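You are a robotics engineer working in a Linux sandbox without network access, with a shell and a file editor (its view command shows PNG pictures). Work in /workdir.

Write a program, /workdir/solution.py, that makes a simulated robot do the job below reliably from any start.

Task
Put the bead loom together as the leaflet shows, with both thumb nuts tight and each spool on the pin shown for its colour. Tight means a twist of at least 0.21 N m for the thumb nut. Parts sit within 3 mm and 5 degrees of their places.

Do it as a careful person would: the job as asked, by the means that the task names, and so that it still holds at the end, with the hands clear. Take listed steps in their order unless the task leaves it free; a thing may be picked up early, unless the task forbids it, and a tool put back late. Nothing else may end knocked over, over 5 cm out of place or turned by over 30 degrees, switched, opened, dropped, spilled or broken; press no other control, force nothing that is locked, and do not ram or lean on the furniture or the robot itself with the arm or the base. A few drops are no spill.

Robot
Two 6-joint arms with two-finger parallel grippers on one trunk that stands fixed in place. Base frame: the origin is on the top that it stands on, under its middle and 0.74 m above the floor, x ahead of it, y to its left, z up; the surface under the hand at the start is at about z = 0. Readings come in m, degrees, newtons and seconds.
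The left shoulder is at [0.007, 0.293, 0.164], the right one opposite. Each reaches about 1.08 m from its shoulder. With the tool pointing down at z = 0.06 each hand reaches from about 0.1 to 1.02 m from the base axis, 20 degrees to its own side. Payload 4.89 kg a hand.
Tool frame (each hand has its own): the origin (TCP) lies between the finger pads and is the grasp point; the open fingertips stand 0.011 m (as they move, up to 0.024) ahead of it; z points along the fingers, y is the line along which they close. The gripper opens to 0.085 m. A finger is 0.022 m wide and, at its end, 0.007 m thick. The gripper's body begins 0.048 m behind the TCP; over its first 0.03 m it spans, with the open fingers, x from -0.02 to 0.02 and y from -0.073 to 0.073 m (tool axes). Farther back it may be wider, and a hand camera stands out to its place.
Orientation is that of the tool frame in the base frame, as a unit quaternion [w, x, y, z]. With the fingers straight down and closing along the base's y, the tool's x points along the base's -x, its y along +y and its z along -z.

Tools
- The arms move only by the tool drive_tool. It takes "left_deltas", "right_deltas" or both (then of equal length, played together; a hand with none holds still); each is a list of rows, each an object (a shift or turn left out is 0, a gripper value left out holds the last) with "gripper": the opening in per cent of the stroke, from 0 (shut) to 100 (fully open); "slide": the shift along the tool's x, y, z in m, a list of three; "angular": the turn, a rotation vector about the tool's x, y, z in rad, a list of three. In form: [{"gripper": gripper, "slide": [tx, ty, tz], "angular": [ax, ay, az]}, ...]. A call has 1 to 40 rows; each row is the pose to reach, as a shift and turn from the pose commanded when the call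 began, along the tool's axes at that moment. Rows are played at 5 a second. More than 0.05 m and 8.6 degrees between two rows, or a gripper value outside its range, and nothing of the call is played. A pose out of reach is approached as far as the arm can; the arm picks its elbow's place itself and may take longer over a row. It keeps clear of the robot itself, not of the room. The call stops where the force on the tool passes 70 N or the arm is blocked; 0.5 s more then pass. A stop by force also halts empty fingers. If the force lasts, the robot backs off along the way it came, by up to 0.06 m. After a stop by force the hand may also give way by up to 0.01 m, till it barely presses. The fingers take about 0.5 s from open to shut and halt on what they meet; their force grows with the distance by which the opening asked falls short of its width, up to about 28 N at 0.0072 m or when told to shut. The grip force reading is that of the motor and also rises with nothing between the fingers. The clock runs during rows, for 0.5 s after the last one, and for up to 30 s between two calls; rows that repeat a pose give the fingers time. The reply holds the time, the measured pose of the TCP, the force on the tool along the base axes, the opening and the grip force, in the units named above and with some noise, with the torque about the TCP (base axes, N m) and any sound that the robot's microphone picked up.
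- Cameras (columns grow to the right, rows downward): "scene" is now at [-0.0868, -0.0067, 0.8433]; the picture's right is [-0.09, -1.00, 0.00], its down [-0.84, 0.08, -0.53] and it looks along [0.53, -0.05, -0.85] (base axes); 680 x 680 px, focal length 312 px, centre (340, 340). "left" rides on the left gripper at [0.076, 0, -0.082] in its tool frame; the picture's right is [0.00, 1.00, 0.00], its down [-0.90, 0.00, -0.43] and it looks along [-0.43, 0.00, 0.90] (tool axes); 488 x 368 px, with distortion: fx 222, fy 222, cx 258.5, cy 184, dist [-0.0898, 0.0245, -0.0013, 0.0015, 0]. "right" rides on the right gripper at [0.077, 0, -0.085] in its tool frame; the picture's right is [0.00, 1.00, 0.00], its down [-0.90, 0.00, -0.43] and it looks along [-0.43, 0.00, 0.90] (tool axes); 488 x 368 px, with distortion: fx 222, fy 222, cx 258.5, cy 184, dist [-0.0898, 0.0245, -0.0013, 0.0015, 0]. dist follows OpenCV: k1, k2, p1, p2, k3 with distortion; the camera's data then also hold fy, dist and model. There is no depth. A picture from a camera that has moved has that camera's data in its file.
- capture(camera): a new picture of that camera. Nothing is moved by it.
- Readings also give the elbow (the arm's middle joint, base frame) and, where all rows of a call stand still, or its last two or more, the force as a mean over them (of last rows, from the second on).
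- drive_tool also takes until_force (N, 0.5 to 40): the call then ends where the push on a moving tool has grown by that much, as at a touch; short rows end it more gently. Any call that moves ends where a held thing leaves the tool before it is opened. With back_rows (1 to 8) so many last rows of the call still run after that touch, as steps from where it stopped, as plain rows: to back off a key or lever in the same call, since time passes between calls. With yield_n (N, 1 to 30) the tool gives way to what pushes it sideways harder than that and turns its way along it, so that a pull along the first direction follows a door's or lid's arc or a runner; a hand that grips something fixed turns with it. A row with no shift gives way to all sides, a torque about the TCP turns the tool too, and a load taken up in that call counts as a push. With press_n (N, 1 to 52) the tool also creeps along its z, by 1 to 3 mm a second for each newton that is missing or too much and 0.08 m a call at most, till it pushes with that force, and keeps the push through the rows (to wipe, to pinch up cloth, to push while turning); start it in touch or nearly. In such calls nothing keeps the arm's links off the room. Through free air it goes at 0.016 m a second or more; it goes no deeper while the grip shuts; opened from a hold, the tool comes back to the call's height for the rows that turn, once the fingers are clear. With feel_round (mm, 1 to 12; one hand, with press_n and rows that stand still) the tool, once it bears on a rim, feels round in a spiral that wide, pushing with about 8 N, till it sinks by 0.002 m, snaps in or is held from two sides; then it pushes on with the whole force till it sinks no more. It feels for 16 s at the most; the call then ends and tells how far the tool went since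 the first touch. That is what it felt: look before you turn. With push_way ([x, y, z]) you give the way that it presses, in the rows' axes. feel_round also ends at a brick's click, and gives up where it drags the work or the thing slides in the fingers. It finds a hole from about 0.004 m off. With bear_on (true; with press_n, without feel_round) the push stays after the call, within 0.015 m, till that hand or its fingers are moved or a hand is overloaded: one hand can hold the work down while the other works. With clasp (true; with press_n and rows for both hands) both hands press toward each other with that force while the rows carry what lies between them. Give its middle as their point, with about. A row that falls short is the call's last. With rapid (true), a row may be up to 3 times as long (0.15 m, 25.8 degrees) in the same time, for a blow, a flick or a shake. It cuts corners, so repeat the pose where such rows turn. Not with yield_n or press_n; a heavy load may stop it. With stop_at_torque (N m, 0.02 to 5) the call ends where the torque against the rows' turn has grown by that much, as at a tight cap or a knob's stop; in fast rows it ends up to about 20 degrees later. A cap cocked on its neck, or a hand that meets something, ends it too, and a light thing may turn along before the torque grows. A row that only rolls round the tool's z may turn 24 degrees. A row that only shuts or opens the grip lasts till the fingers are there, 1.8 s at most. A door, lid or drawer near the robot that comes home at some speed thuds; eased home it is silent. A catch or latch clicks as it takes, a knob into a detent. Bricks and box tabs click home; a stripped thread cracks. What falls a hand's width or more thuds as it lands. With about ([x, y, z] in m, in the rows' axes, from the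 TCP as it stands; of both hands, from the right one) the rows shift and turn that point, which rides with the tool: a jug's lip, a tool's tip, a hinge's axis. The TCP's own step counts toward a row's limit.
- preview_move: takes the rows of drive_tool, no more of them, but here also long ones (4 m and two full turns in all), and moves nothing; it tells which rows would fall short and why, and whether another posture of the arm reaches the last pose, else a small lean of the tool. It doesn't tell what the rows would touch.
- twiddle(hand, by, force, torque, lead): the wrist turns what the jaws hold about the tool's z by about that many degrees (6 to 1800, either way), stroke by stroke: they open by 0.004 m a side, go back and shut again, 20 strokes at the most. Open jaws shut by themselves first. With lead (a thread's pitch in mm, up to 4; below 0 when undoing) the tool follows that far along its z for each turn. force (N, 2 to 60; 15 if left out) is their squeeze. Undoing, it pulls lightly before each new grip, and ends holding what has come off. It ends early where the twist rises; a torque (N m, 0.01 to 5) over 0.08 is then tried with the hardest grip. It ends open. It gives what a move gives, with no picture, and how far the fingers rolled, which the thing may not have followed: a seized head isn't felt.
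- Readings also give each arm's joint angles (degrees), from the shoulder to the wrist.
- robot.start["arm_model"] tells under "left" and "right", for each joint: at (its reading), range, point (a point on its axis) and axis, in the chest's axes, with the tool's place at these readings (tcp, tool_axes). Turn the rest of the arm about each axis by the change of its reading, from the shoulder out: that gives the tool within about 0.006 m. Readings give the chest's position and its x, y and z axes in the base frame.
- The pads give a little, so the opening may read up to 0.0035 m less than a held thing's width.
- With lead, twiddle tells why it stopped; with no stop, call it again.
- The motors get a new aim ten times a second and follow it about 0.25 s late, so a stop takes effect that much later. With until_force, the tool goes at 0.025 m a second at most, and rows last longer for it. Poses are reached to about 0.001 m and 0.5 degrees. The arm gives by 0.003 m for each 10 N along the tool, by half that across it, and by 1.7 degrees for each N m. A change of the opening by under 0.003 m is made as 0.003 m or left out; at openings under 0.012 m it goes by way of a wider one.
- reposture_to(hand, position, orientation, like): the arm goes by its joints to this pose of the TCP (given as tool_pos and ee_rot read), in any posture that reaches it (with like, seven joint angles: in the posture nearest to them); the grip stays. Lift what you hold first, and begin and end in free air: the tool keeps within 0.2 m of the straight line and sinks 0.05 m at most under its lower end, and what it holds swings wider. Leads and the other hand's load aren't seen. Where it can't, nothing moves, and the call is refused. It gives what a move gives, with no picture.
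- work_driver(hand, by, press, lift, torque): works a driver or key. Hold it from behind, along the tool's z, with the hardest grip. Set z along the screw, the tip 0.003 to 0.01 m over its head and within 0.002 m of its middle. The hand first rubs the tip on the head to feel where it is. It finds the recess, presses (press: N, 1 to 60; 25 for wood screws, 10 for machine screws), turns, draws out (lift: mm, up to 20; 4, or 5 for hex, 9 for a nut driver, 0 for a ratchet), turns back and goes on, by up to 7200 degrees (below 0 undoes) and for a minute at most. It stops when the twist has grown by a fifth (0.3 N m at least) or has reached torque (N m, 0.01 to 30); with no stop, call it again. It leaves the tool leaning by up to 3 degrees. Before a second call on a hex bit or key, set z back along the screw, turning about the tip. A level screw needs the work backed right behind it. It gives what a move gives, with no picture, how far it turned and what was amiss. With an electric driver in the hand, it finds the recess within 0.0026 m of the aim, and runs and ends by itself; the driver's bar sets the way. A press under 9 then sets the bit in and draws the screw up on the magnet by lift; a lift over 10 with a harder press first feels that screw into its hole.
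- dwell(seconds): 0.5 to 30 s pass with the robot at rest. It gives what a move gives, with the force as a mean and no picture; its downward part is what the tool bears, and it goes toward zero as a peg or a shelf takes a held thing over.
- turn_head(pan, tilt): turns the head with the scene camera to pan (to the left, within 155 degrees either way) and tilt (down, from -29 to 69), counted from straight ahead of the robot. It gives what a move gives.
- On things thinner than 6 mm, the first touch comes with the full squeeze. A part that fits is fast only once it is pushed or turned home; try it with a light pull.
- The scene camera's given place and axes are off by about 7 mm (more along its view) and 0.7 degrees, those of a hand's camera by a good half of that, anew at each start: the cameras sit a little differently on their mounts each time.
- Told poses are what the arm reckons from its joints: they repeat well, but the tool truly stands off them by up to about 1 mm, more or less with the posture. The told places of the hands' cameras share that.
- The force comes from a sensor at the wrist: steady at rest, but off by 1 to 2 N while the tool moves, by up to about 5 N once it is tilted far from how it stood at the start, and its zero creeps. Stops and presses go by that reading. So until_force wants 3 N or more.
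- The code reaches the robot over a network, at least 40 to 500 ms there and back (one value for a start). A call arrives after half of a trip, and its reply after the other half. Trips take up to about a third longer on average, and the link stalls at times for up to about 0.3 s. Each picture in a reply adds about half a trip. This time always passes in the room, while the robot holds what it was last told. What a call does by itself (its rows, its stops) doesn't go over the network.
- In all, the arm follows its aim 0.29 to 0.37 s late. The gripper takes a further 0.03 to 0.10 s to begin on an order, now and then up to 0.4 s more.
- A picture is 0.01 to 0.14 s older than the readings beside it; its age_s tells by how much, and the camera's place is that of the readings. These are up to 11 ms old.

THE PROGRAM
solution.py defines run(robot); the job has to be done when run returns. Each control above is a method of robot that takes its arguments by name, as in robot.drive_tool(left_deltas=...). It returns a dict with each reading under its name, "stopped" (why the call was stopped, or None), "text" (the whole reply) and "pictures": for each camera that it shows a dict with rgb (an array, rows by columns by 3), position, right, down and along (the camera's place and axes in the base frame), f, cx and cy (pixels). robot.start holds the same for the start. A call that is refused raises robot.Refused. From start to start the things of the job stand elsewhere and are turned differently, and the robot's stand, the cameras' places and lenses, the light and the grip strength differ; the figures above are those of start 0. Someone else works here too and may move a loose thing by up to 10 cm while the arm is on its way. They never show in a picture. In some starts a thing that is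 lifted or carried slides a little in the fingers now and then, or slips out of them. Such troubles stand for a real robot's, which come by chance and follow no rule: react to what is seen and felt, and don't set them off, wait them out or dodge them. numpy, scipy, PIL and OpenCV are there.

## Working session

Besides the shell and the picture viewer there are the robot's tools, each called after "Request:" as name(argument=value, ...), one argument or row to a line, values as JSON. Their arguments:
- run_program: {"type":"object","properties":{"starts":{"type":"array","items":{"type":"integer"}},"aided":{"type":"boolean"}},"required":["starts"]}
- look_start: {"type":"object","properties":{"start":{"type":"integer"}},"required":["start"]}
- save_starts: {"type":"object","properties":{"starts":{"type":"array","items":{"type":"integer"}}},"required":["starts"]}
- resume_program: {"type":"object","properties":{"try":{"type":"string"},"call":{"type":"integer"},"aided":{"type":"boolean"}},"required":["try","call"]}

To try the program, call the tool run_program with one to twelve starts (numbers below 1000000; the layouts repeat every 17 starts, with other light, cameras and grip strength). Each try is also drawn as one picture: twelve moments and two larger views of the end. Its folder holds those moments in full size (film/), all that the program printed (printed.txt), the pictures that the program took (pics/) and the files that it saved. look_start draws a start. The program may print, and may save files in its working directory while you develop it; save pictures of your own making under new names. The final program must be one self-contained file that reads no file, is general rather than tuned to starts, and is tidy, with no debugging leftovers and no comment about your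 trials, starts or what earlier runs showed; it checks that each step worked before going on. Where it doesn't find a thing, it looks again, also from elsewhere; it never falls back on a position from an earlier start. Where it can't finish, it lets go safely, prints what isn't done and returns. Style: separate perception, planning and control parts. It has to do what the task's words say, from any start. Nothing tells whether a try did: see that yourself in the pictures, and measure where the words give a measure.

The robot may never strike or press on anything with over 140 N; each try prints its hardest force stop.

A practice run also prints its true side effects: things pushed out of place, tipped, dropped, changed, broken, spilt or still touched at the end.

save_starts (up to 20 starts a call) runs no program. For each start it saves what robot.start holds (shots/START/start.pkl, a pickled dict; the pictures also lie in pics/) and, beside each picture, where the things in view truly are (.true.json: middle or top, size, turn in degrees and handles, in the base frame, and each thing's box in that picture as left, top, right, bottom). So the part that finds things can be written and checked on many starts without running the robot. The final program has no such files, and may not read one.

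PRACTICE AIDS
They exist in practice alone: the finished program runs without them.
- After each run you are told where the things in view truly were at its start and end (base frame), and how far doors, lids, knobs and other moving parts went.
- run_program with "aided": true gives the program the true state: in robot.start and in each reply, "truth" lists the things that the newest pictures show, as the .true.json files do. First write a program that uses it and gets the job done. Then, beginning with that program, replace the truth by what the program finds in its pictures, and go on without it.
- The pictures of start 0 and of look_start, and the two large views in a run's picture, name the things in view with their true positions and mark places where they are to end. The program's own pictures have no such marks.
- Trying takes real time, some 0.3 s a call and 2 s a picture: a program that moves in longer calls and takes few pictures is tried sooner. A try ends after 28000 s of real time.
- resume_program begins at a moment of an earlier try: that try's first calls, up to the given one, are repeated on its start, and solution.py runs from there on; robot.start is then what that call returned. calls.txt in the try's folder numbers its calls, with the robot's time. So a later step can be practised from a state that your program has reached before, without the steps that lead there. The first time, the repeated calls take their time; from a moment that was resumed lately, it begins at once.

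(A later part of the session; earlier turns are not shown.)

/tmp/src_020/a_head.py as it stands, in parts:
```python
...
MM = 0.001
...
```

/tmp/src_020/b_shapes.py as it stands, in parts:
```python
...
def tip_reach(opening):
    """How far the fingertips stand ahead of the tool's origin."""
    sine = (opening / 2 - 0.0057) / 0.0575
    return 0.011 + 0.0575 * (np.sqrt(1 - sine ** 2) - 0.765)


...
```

View /tmp/a.png

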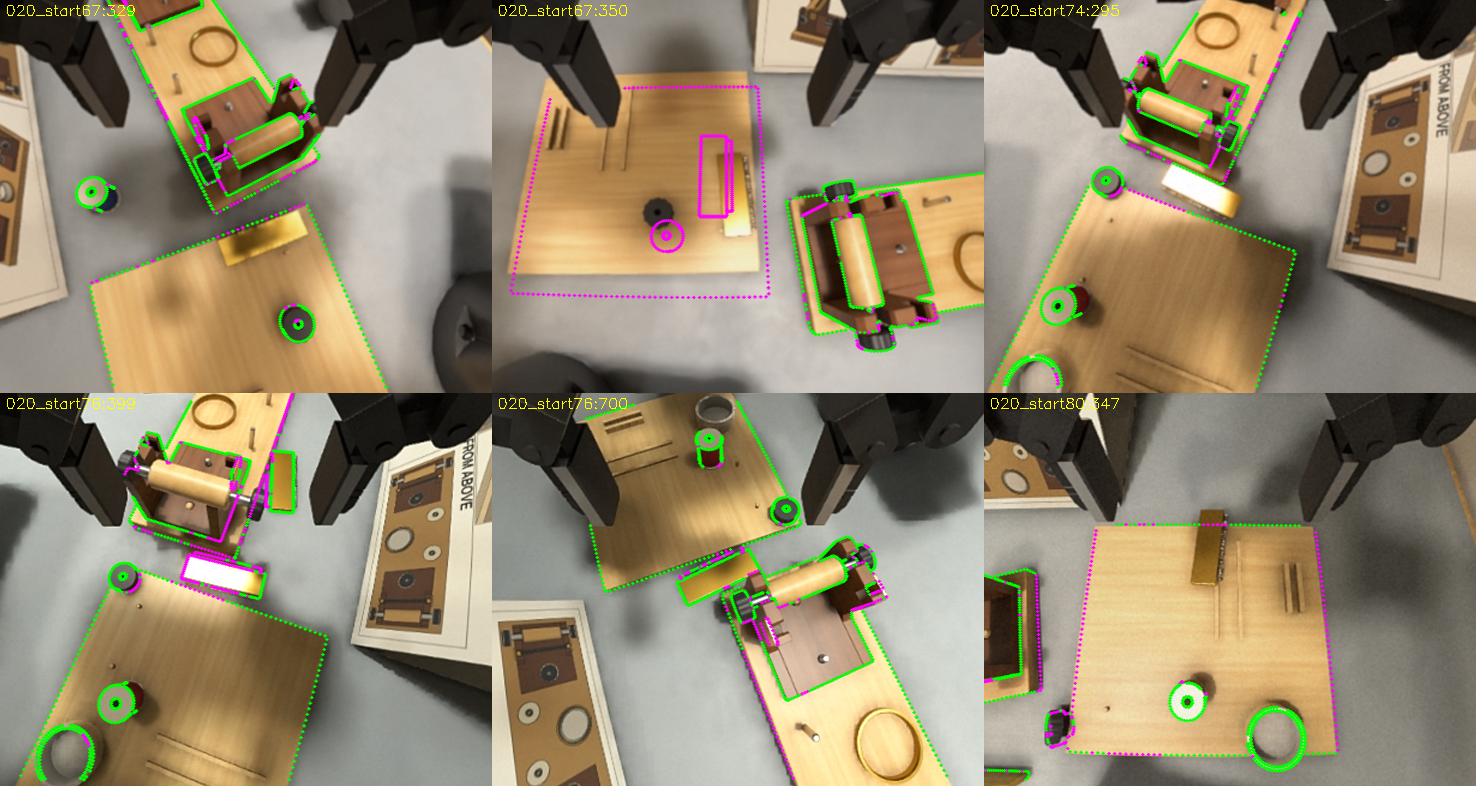

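```bash
cd /workdir && for r in 67 74 76 80; do grep -B2 -A2 "grip 20 " runs/020_start$r/trace.txt | grep -e "until_force" -e "grip 20" -e "play" | sed "s/  */ /g" | awk -v r=$r '/until_force/{a=$0} /grip 20/{g=$0; getline n; match(a,/\([^)]*\)/); p=substr(a,RSTART,RLENGTH); match(n,/op [0-9.]*.*/); split(g,G," "); print r,G[1],p,(a~/stopped/?"STOP":""),"->",G[6],substr(n,RSTART,22)}'; done; sed -n '/^def comb_shape/,/^def /p' src/b_shapes.py; python3 - <<'E'
exec(open('/workdir/dev/lib.py').read())
print([round(tip_reach(w*MM)*1000,2) for w in (47.4,41.4,37.4,31.4,20)])
E
awk '$1>=449 && $1<=462' runs/020_start80/trace.txt | grep -v settle | sed 's/  */ /g' | cut -c1-170 | tail -12
```

```text
67 426 (359.8,-31.8,25.8 y-136.8 t0.0)  -> 31.2 op 31.2 
67 498 (294.5,249.5,34.1 y-175.0 t0.3)  -> 31.7 op 31.7 
74 566 (309.7,249.5,34.4 y-169.6 t0.1)  -> 31.2 op 31.2 
74 596 (384.2,9.2,28.5 y156.1 t2.7)  -> 31.6 op 31.6 
74 679 (352.3,-21.7,37.5 y-123.5 t19.3)  -> 20.4 op 47.2 
74 699 (364.7,22.2,31.8 y-123.2 t13.1)  -> 19.6 op 37.6 
74 720 (324.7,-39.9,42.5 y-124.8 t10.0)  -> 20.4 op 47.2 
76 339 (439.8,215.1,34.2 y130.6 t0.4)  -> 31.7 op 31.7 
76 647 (409.1,-98.4,25.4 y-74.8 t0.3)  -> 31.7 op 31.7 
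80 308 (301.9,183.5,34.8 y-107.8 t0.3)  -> 31.6 op 31.6 
80 359 (425.9,-373.3,33.8 y175.3 t14.9)  -> 31.3 op 20.4 stopped in row
80 409 (370.1,-349.4,34.2 y163.0 t0.4)  -> 21.8 op 47.3 
80 429 (411.4,-362.2,34.7 y163.2 t0.3)  -> 31.6 op 20.4 stopped in row
80 448 (425.7,-346.3,33.1 y171.7 t14.7)  -> 31.6 op 31.6 
def comb_shape():
    shape = Shape(2).box((-2.5, 2.5), (-41.5, 41.5), (0, 26), "brass")
    return shape.cylinder((0, 28.5), 2.9, -36, 36, "spring", "y")


def spool_shape(colour):
[np.float64(21.62), np.float64(22.52), np.float64(23.02), np.float64(23.64), np.float64(24.35)]
458 844 grip 43 -> 43.9 F [ 0.3 -0.8 0.1] 0.0
459 846 play r 9 {} (273.7,-56.2,245.3 y9.8 t47.2) e [0. 0. 0.] F [ 0.1 -0.2 -0.1] Tz -0.02 op 43.9 fell short..fell short
459 846 MISHAP the right arm was stopped: fell short
459 846 ## recover
459 846 ## lay_aside
459 846 put comb lean 15 (356.0,72.0,0.0 y0.0 t0.0)
459 846 MISHAP the right arm finds no way
459 846 ## lay_aside
459 846 put comb lean 15 (356.0,72.0,0.0 y0.0 t0.0)
459 846 MISHAP the right arm finds no way
461 860 play l 65 {'until_force': 4} (299.3,14.1,50.9 y9.6 t46.7) e [-0.23 0.17 -0.01] F [-0.9 -0.6 -1.1] Tz 0.10 op 6.1 stopped in row..ose now lies on the row's line, a
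462 861 grip 16 -> 16.0 F [-0.9 -0.1 -1.4] 0.1
```

```bash
cd /workdir && wc -l src/*.py && cat dev/build.sh && cat dev/opt.py && ls
```

```text
    92 src/a_head.py
   362 src/b_shapes.py
   233 src/c_vision.py
   511 src/d_search.py
   424 src/e_plan.py
   166 src/f_control.py
   441 src/g_job.py
  2229 total
#!/bin/bash
# build.sh [extra file appended]
cd /workdir; cat src/*.py $@ > solution.py; python3 -c "import ast;ast.parse(open('/workdir/solution.py').read())" && wc -l solution.py
_FAST = True
_MODES = [(('frame', 'nut'), ['nut'] * 9), (('frame', 'roller', 'comb'), ['roller'] * 6 + ['comb'] * 5)]
dev
pics
runs
shots
solution.py
src
start0
```

```bash
cd /workdir && cat src/g_job.py
```

```text
# ======================================================================================================
# Control: looking, taking, setting down and screwing
# ======================================================================================================

# Where an arm looks at first: the target, counted outward on its own side, the distance and the hand's yaw.
STATIONS = (((0.28, 0.05), 0.35, 0), ((0.29, 0.33), 0.30, 75), ((0.31, 0.31), 0.26, 10), ((0.26, 0.10), 0.30, -85),
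            ((0.26, 0.31), 0.29, -145))
UNSEEN = [Body("leaflet", shift(0.36, y, 0)) for y in (-0.1, 0.1)] + [
    Body("clutter", np.eye(4), Shape(50).box((0, 600), (-600, 600), (0, 80), "table"))]
ROUNDS, TRIES = 80, 12
SQUEEZE, NUT_HEIGHT, NUT_WIDTH, TIGHT_TORQUE = 0.011, 0.016, 0.0276, 0.33


class Worker:
    """The two arms at work in the scene, one at a time while the other is parked."""

    def __init__(self, robot):
        self.link = Link(robot)
        self.arms = [Arm(self.link, side) for side in SIDES]
        self.active, self.scene = self.arms[1], None

    def other(self, arm):
        return self.arms[arm is self.arms[0]]

    def nearest_arms(self, place):
        return sorted(self.arms, key=lambda arm: -arm.outward * place[1])

    def space(self, arm, parked=True):
        other = self.other(arm)
        pose = other.park if parked else other.pose
        things, low, high = UNSEEN, (-0.15, -0.58, -1), (0.56, 0.58, 0.66)
        if self.scene:
            things, (left, right) = self.scene.visible, (board.pose[1, 3] for board in self.scene.boards)
            low, high = (-0.15, min(right - 0.3, -0.58), -1), (0.58, max(left + 0.28, 0.58), 0.66)
        things = things + [arm.collar, other.collar, hand_at(pose, STROKE)] + ([other.held] if other.load else [])
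        return Space(arm.chain, things, other.chain.links(pose) or [], np.array([low, high]))

    def travel(self, arm, goal, opening=None, beyond=()):
        """Brings the hand to the goal, provided that the robot can get there and on through the poses beyond."""
        other = self.other(arm)
        if goal is not arm.park and not other.load and mismatch(other.pose, other.park) > 0.01:
            self.travel(other, other.park)
        space = self.space(arm, parked=False)
        legs = space.route(arm.aim, goal, (arm.opening, arm.opening if opening is None else opening), arm.load)
        if legs is None or not arm.reaches([*legs[0], *legs[1], *legs[2], *beyond]):
            raise Mishap(f"the {arm.side} arm finds no way")
        arm.follow(legs, opening)

    def look(self, arm):
        return arm.look([a.shoulder for a in self.arms] + [self.other(arm).hand])

    def look_from(self, arm, poses):
        views = []
        for pose in poses:
            with contextlib.suppress(Mishap):
                self.travel(arm, pose, STROKE)
                views.append(self.look(arm))
        return views

    def survey(self, sidestep=0.0):
        """Pictures of the leaflet and of the whole work area."""
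        views = []
        for arm in self.arms:
            poses = [looking_at(np.array([x + sidestep / 2, (y + sidestep) * arm.outward, 0]), span, yaw * arm.outward, -8)
                     for (x, y), span, yaw in STATIONS]
            if arm.side == "left":
                poses.insert(0, looking_at(np.array([0.5, sidestep, 0.08]), 0.33, 0, 20))
            views += self.look_from(arm, poses)
        return views

    def look_round(self, arm, place):
        """Pictures of a place from three sides."""
        target, space = np.array([place[0], place[1], 0.02]), self.space(arm)
        poses = [pose for pose in (space.viewpoint(target, 0.26, yaw) for yaw in (-110, 0, 110)) if pose is not None]
        spins_wanted = [arm.chain.posture(pose)[5] for pose in poses]
        order = np.argsort(spins_wanted)
        return self.look_from(arm, [poses[i] for i in (order if arm.chain.posture(arm.aim)[5] < 0 else order[::-1])])

    def look_across(self, arm, part, tool):
        """A close picture of a part from the side that the tool's own camera misses, if there is room for one."""
        space, yaw, spin = self.space(arm), heading(tool[:3, 1]), arm.chain.posture(tool)[5]
        poses = [pose for pose in (space.viewpoint(part.middle, 0.22, yaw + half, (10, -5)) for half in (0, 180)) if pose is not None]
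        return self.look_from(arm, sorted(poses, key=lambda pose: abs(arm.chain.posture(pose)[5] - spin / 2))[:1])

    def take(self, arm, part, transfer):
        """Goes to a part, makes sure of its place, grips and lifts it."""
        grasp, hold = transfer.grasp, transfer.take
        self.active, part.pose = arm, hold.body.pose
        arm.shunned.append(hold.tool)
        views = self.look_across(arm, part, hold.tool)
        share, count = glance(part, views, self.scene.visible, 4)
        if share < 0.3 and count > 60:
            raise Mishap(f"the {part.kind} is not where it was", part.middle)
        self.travel(arm, withdrawn(hold.tool, STANDOFF), hold.opening, beyond=[hold.tool, raised(hold.tool, LIFT)])
        if not self.scene.confirm(part, views + [self.look(arm)]):
            raise Mishap(f"the {part.kind} is not where it was", part.middle)
        hold = self.space(arm).without(part).hold(part, grasp, LIFT)
        if hold is None:
            raise Mishap(f"there is no room to grip the {part.kind} that way")
        arm.slide(arm.allowing_for_sag(withdrawn(hold.tool, STANDOFF - 0.008)), hold.opening)
        if arm.feel_to(hold.tool, 5, 4 * MM) > 3 * MM:
            arm.slide(withdrawn(hold.tool, STANDOFF))
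            raise Mishap(f"the fingers met something on the way to the {part.kind}", part.middle)
        arm.grip(grasp.width - SQUEEZE)
        self.scene.parts.remove(part)
        in_hand = inverse(nudged(grasp.tool, difference(hold.tool, arm.pose) * (1, 0, 1, 0, 1, 0)))
        arm.load, arm.grip_width = part.moved(in_hand), grasp.width
        if not arm.holding:
            self.let_go(arm, hold.opening)
            raise Mishap(f"the grip missed the {part.kind}", part.middle)
        aside = self.space(arm).way_out([arm.hand, arm.held])
        if aside.any():
            arm.slide(raised(arm.aim, SKIM))
            arm.feel_to(shift(*aside) @ arm.pose, 5, 3 * MM)
        arm.slide(raised(arm.aim, LIFT), step=0.01)

    def hand_over(self, giver, given, transfer):
        """Brings the load to a hold in mid air, where the other hand takes it."""
        taker, grasp = self.other(giver), transfer.grasp
        self.travel(giver, given.tool)
        tool = giver.pose @ inverse(given.tool) @ transfer.take.tool
        self.travel(taker, withdrawn(tool, PARTING), transfer.take.opening, beyond=[tool])
        taker.slide(taker.allowing_for_sag(withdrawn(tool, 0.03)), step=0.015)
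        if giver.holding and taker.feel_to(tool, 4, 3 * MM) < 3 * MM:
            taker.grip(grasp.width - SQUEEZE)
            taker.load, taker.grip_width = giver.load.moved(inverse(grasp.tool)), grasp.width
        self.active, free, opening = (taker, giver, given.opening) if taker.holding else (giver, taker, transfer.take.opening)
        free.load = None
        free.grip(opening)
        free.slide(withdrawn(free.aim, PARTING), step=0.015)
        self.travel(free, free.park)
        if self.active is giver:
            raise Mishap("the other hand did not get hold of the part", giver.held.middle)

    def let_go(self, arm, opening):
        """Opens the fingers and draws them back; the part is taken to stay where it is."""
        part, arm.load = arm.held, None
        self.scene.parts.append(part)
        arm.grip(opening)
        arm.slide(withdrawn(arm.aim, STANDOFF), step=0.015)
        return part

    def sight(self, arm, seat):
        """Finds, in one picture, where the seat is and how the part lies in the fingers; a comb shows only its edge there."""
        view, held = self.look(arm), arm.held
        if not arm.holding:
            raise Mishap(f"the {held.kind} slipped out", held.middle)
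        if held.kind != "comb" and not locate_held(held, view, arm.pose, self.scene.visible):
            raise Mishap(f"the {held.kind} lies oddly in the fingers", held.middle)
        arm.load.pose = inverse(arm.pose) @ held.pose
        if seat.host and not self.scene.track([view], seat, [held]):
            raise Mishap("the bed is not where it was", self.scene.bed.middle)

    def lower(self, arm, goal, depth):
        """Comes down on a pose, feeling for the way in over the last depth. Returns by how much it stays too high."""
        arm.slide(arm.allowing_for_sag(raised(goal, depth + 0.012)), step=0.006)
        arm.feel_to(raised(goal, -0.007), 4, 1.2 * MM)
        if arm.pose[2, 3] - goal[2, 3] > 0.0015 and depth:
            arm.press_down(6, 14)
        return arm.pose[2, 3] - goal[2, 3]

    def put(self, arm, hold, seat):
        """Sets the load down in its seat, turned as planned, and lets go."""
        variant = inverse(seat.pose) @ hold.body.pose

        def goal():
            return seat.pose @ variant @ inverse(arm.load.pose)

        self.travel(arm, raised(goal(), seat.depth + HOVER))
        for _ in range(3):
            self.sight(arm, seat)
            if self.space(arm).room(hand_at(goal(), arm.opening), TIGHT) <= 0:
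                raise Mishap(f"the {seat.kind} has slid too far in the fingers")
            if self.lower(arm, goal(), seat.depth) > (0 if seat.thread else seat.slack) and seat.host:
                arm.press_down(5, 2, feel_round=4)
                self.sight(arm, seat)
            if not arm.holding:
                raise Mishap(f"the {seat.kind} slipped out", arm.held.middle)
            if seat.offset(arm.held)[2] < seat.slack:
                return self.let_go(arm, hold.opening)
            arm.slide(raised(arm.aim, goal()[2, 3] + seat.depth + HOVER - arm.pose[2, 3]), step=0.006)
        raise Mishap(f"the {seat.name} does not go in", seat.pose[:3, 3])

    def lay_aside(self, arm):
        """Sets the load down in a free place."""
        held, space = arm.held, self.space(arm)
        grasp = Grasp(inverse(arm.load.pose), arm.grip_width, 0)
        for seat in itertools.chain(*stopovers(held, self.scene.visible)):
            hold = space.best_hold(held.moved(seat.pose), grasp, HOVER, 25)
            if hold and space.route(arm.aim, raised(hold.tool, HOVER), (arm.opening, arm.opening), arm.load):
                return self.put(arm, hold, seat)
        raise Mishap(f"there is no place to lay the {held.kind} down")

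    def drag(self, arm, part, tool, offset):
        """Draws a part over the ground with the shut fingertips on its top."""
        self.active = arm
        self.travel(arm, withdrawn(tool, STANDOFF), 0)
        arm.slide(withdrawn(tool, 0.015))
        arm.feel_to(withdrawn(tool, -0.005), 3, 1.2 * MM)
        arm.play([arm.aim] * 3 + line_of_poses(arm.aim, shift(*offset) @ arm.aim, 3 * MM), press_n=6, push_way=arm.downward)
        part.pose = shift(*offset) @ part.pose
        arm.slide(withdrawn(raised(arm.aim, 0.003), STANDOFF), step=0.015)

    def spin_down(self, arm, seated):
        """Runs a nut down towards that pose with the shut fingertips on its top, a whole turn of the wrist at a time."""
        space = self.space(arm).without(*(part for part in self.scene.parts if part.kind == "nut"))
        point = seated[:3, 3] + (NUT_HEIGHT + tip_reach(0)) * Z
        swing = arm.chain.posture(hand_pose(point))[0]
        sweep = [hand_pose(point, swing + spin) for spin in np.linspace(165, -165, 16)]
        free = [space.room(hand, TIGHT) >= TIGHT and space.elbow_room(hand.pose, [hand], SELF_GAP) >= SELF_GAP
                for hand in (hand_at(pose, 0) for pose in sweep)]
        runs = [[pose for pose, _ in run] for ok, run in itertools.groupby(zip(sweep, free), lambda entry: entry[1]) if ok]
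        sweep = max(runs, key=len, default=[])
        if len(sweep) < 4:
            return
        self.travel(arm, raised(sweep[0], 0.06), 0)
        arm.slide(raised(sweep[0], THREAD * MM + 0.004))
        heights = []
        for _ in range(180 // len(sweep)):
            arm.feel_to(raised(sweep[0], -0.002), 3, 1.0 * MM)
            level = arm.aim[2, 3] - point[2]
            arm.play([raised(pose, level) for pose in sweep[:1] + sweep], press_n=5)
            heights.append(arm.pose[2, 3] - point[2])
            arm.slide(raised(arm.aim, 0.004))
            if len(heights) > 2 and heights[-3] - heights[-1] < 0.035 * MM * len(sweep):
                break
            arm.move([raised(pose, heights[-1] + 0.003) for pose in sweep[::-1]])
        arm.slide(raised(arm.aim, 0.055))

    def tighten(self, arm, seated):
        """Turns a nut in short strokes, with the fingers in line with the bed, till it stands the torque twice running."""
        point = seated[:3, 3] + (0.006 + tip_reach(NUT_WIDTH)) * Z
        middle = min((hand_pose(point, heading(self.scene.bed.pose[:3, 1]) + half) for half in (0, 180)),
                     key=lambda pose: abs(arm.chain.posture(pose)[5]))
        self.travel(arm, withdrawn(middle, 0.06), NUT_WIDTH + 0.009)
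        arm.slide(withdrawn(middle, 0.02))
        if arm.feel_to(middle, 5, 3 * MM) > 3 * MM:
            arm.slide(withdrawn(middle, 0.06))
            raise Mishap("the fingers met something on the way to a nut", point)
        stops = 0
        for _ in range(90):
            arm.slide(middle @ turn(Z, -16))
            arm.grip(0)
            if abs(arm.opening - NUT_WIDTH) > 0.003:
                break
            stopped = arm.play([arm.aim @ turn(Z, max(angle, 0)) for angle in range(-4, 33)], press_n=12, stop_at_torque=TIGHT_TORQUE)
            arm.grip(NUT_WIDTH + 0.009)
            stops = stops + 1 if stopped and "torque" in stopped else 0
            if stops == 2:
                break
        arm.slide(middle, NUT_WIDTH + 0.009)
        arm.slide(withdrawn(middle, 0.06))
        if stops < 2:
            raise Mishap("a nut does not come tight", point)


# ======================================================================================================
# The job
# ======================================================================================================

class Job(Worker):
    """Works through the leaflet's steps, and looks afresh after whatever goes wrong."""

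    def __init__(self, robot):
        super().__init__(robot)
        self.reviewed, self.lost = np.zeros(3), set()

    def get_bearings(self):
        for arm in self.arms:
            place = arm.aim[:3, 3]
            ready = shift(*(np.clip(place, (0.36, -0.45, 0.29), (0.39, 0.45, 1)) - place)) @ arm.aim
            postures = np.linspace(arm.chain.posture(arm.aim), arm.chain.posture(ready), 12)
            with contextlib.suppress(Mishap):
                arm.follow([[arm.chain.pose(posture) for posture in postures]], STROKE)
        views = []
        for sidestep in (0.0, 0.04, -0.04):
            views += self.survey(sidestep)
            scene = Scene(views, [arm.mount for arm in self.arms]) if len(views) > 3 else None
            if scene and scene.sure:
                scene.search(views)
                self.scene = scene
                return
        raise Mishap("the bed or the leaflet cannot be made out")

    def review(self, place):
        """Looks at a place from all round, with the arm in use unless the place is far over on the other side."""
        arm = self.active if self.active.outward * place[1] > -0.12 else self.other(self.active)
        self.scene.revise(self.look_round(arm, place), place)
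        self.reviewed = place

    def part_for(self, seat):
        """Of the loose parts of the seat's kind, the one on its side; looks all over if there is none."""
        for sidestep in (0.0, 0.05, -0.05):
            if seat.part is None and not self.scene.loose(seat.kind):
                self.scene.revise(self.survey(sidestep))
        side = np.sign(seat.pose[1, 3] - self.scene.bed.pose[1, 3])
        return max(self.scene.loose(seat.kind), key=lambda part: side * part.middle[1], default=None)

    def move_part(self, part, seats):
        """Brings a part into one of the seats with one hand. Returns the part and the seat, or None if no grasp suits both."""
        options = []
        for arm in self.nearest_arms(part.middle):
            if not options or options[0][0] > 3:
                transfer = plan_transfer(self.space(arm), part, seats, arm.shunned)
                options += [(transfer.cost + 2 * len(options), arm, transfer)] if transfer else []
        if not options:
            return None
        _, arm, transfer = min(options, key=lambda option: option[0])
        self.take(arm, part, transfer)
        return self.put(arm, transfer.put, transfer.seat), transfer.seat

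    def turn_over(self, part, seats):
        """Brings a part into one of the seats by way of both hands. Returns the same."""
        for arm in self.nearest_arms(part.middle):
            transfers = plan_handover([self.space(arm), self.space(self.other(arm))], part, seats, arm.shunned)
            if transfers:
                first, second = transfers
                self.take(arm, part, first)
                self.hand_over(arm, first.put, second)
                return self.put(self.active, second.put, second.seat), second.seat
        return None

    def draw_out(self, part):
        """Drags a part out of a cramped place and looks where it has got to. Returns whether there was a way."""
        for arm in self.nearest_arms(part.middle):
            drag = plan_drag(self.space(arm), part)
            if drag:
                self.drag(arm, part, *drag)
                self.review(part.middle)
                return True
        return False

    def fetch(self, part, seat):
        """Brings a part into its seat; or, where no grasp suits both places, to a place from which one will."""
        moved = self.move_part(part, [seat])
        if moved:
            return self.check(self.active, *moved)
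        if np.linalg.norm((part.middle - self.reviewed)[:2]) > 0.04:
            return self.review(part.middle)
        for seats in stopovers(part, self.scene.visible):
            if self.move_part(part, seats) or self.turn_over(part, seats):
                return None
        if not self.draw_out(part):
            raise Mishap(f"the {part.kind} cannot be gripped where it lies", part.middle)
        return None

    def check(self, arm, part, seat):
        """Makes sure from two sides that a part which was just let go sits in its seat."""
        views = [self.look(arm)] + self.look_across(arm, part, arm.pose)
        self.scene.track(views, seat)
        if not self.scene.sits(part, seat, views):
            raise Mishap(f"the {part.kind} did not stay as it was set down", part.middle)
        seat.part = part
        self.scene.reseat()
        for each in self.arms:
            each.shunned.clear()

    def screw_on(self, seat):
        arm, nut = self.active, seat.part.moved(raised(seat.pose, -seat.thread))
        self.spin_down(arm, nut.pose)
        others = [body for body in self.scene.visible if body is not seat.part]
        fit([self.look(arm)], [loosened(nut, spread((2, 2, 1), 0.1))], others, reaches=(6, 4, 2, 1.5))
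        self.tighten(arm, shift(*nut.pose[:2, 3], seat.pose[2, 3] - seat.thread))
        seat.tight = True
        self.scene.reseat()

    def fill(self, seat):
        seat.tries += 1
        part = self.part_for(seat)
        if seat.part is None and part is None:
            self.lost.add(seat.kind)
        elif seat.part is None:
            self.fetch(part, seat)
        if seat.part and seat.thread:
            self.screw_on(seat)

    def empty_hand(self, arm):
        """Gets rid of the load after a mishap: on the table if it is still held."""
        for _ in range(2):
            if arm.holding:
                with contextlib.suppress(Mishap):
                    self.lay_aside(arm)
        if arm.holding:
            arm.feel_to(raised(arm.pose, -arm.held.bottom - 0.005), 4, 3 * MM)
            self.let_go(arm, arm.opening + 0.01)
        arm.load = None

    def recover(self, mishap):
        with contextlib.suppress(Mishap):
            self.empty_hand(self.active)
        if mishap.place is not None:
            self.review(mishap.place)

    def next_seat(self):
        """Of the first step that is still open, the seat that is handiest for the arm in use; None if none is left."""
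        def handiness(seat):
            parts = self.scene.loose(seat.kind) if KIT.count(seat.kind) == 1 else []
            return self.active.outward * (parts[0].middle[1] if parts else seat.pose[1, 3])

        for step in self.scene.steps:
            seats = [seat for seat in step if not seat.done and seat.tries < TRIES and seat.host.part
                     and (seat.part or seat.kind not in self.lost or self.scene.loose(seat.kind))]
            if seats:
                return max(seats, key=handiness)
        return None

    def assemble(self):
        inspected = False
        for _ in range(ROUNDS):
            seat = self.next_seat()
            if seat is None and inspected:
                return
            inspected = seat is None
            try:
                if seat:
                    self.fill(seat)
                else:
                    self.review(self.scene.bed.middle)
            except Mishap as mishap:
                self.recover(mishap)

    def stand_clear(self):
        for arm in self.arms:
            with contextlib.suppress(Mishap):
                self.empty_hand(arm)
                if mismatch(arm.pose, arm.park) > 0.01:
                    self.travel(arm, arm.park, STROKE)


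def run(robot):
    job = Job(robot)
    try:
        job.get_bearings()
        job.assemble()
    except Mishap as mishap:
        print(f"Giving up: {mishap}")
    job.stand_clear()
    undone = [seat.name for seat in job.scene.seats if not seat.done] if job.scene else ["the whole loom"]
    print("Not done: " + ", ".join(undone) if undone else "The loom is put together.")
```

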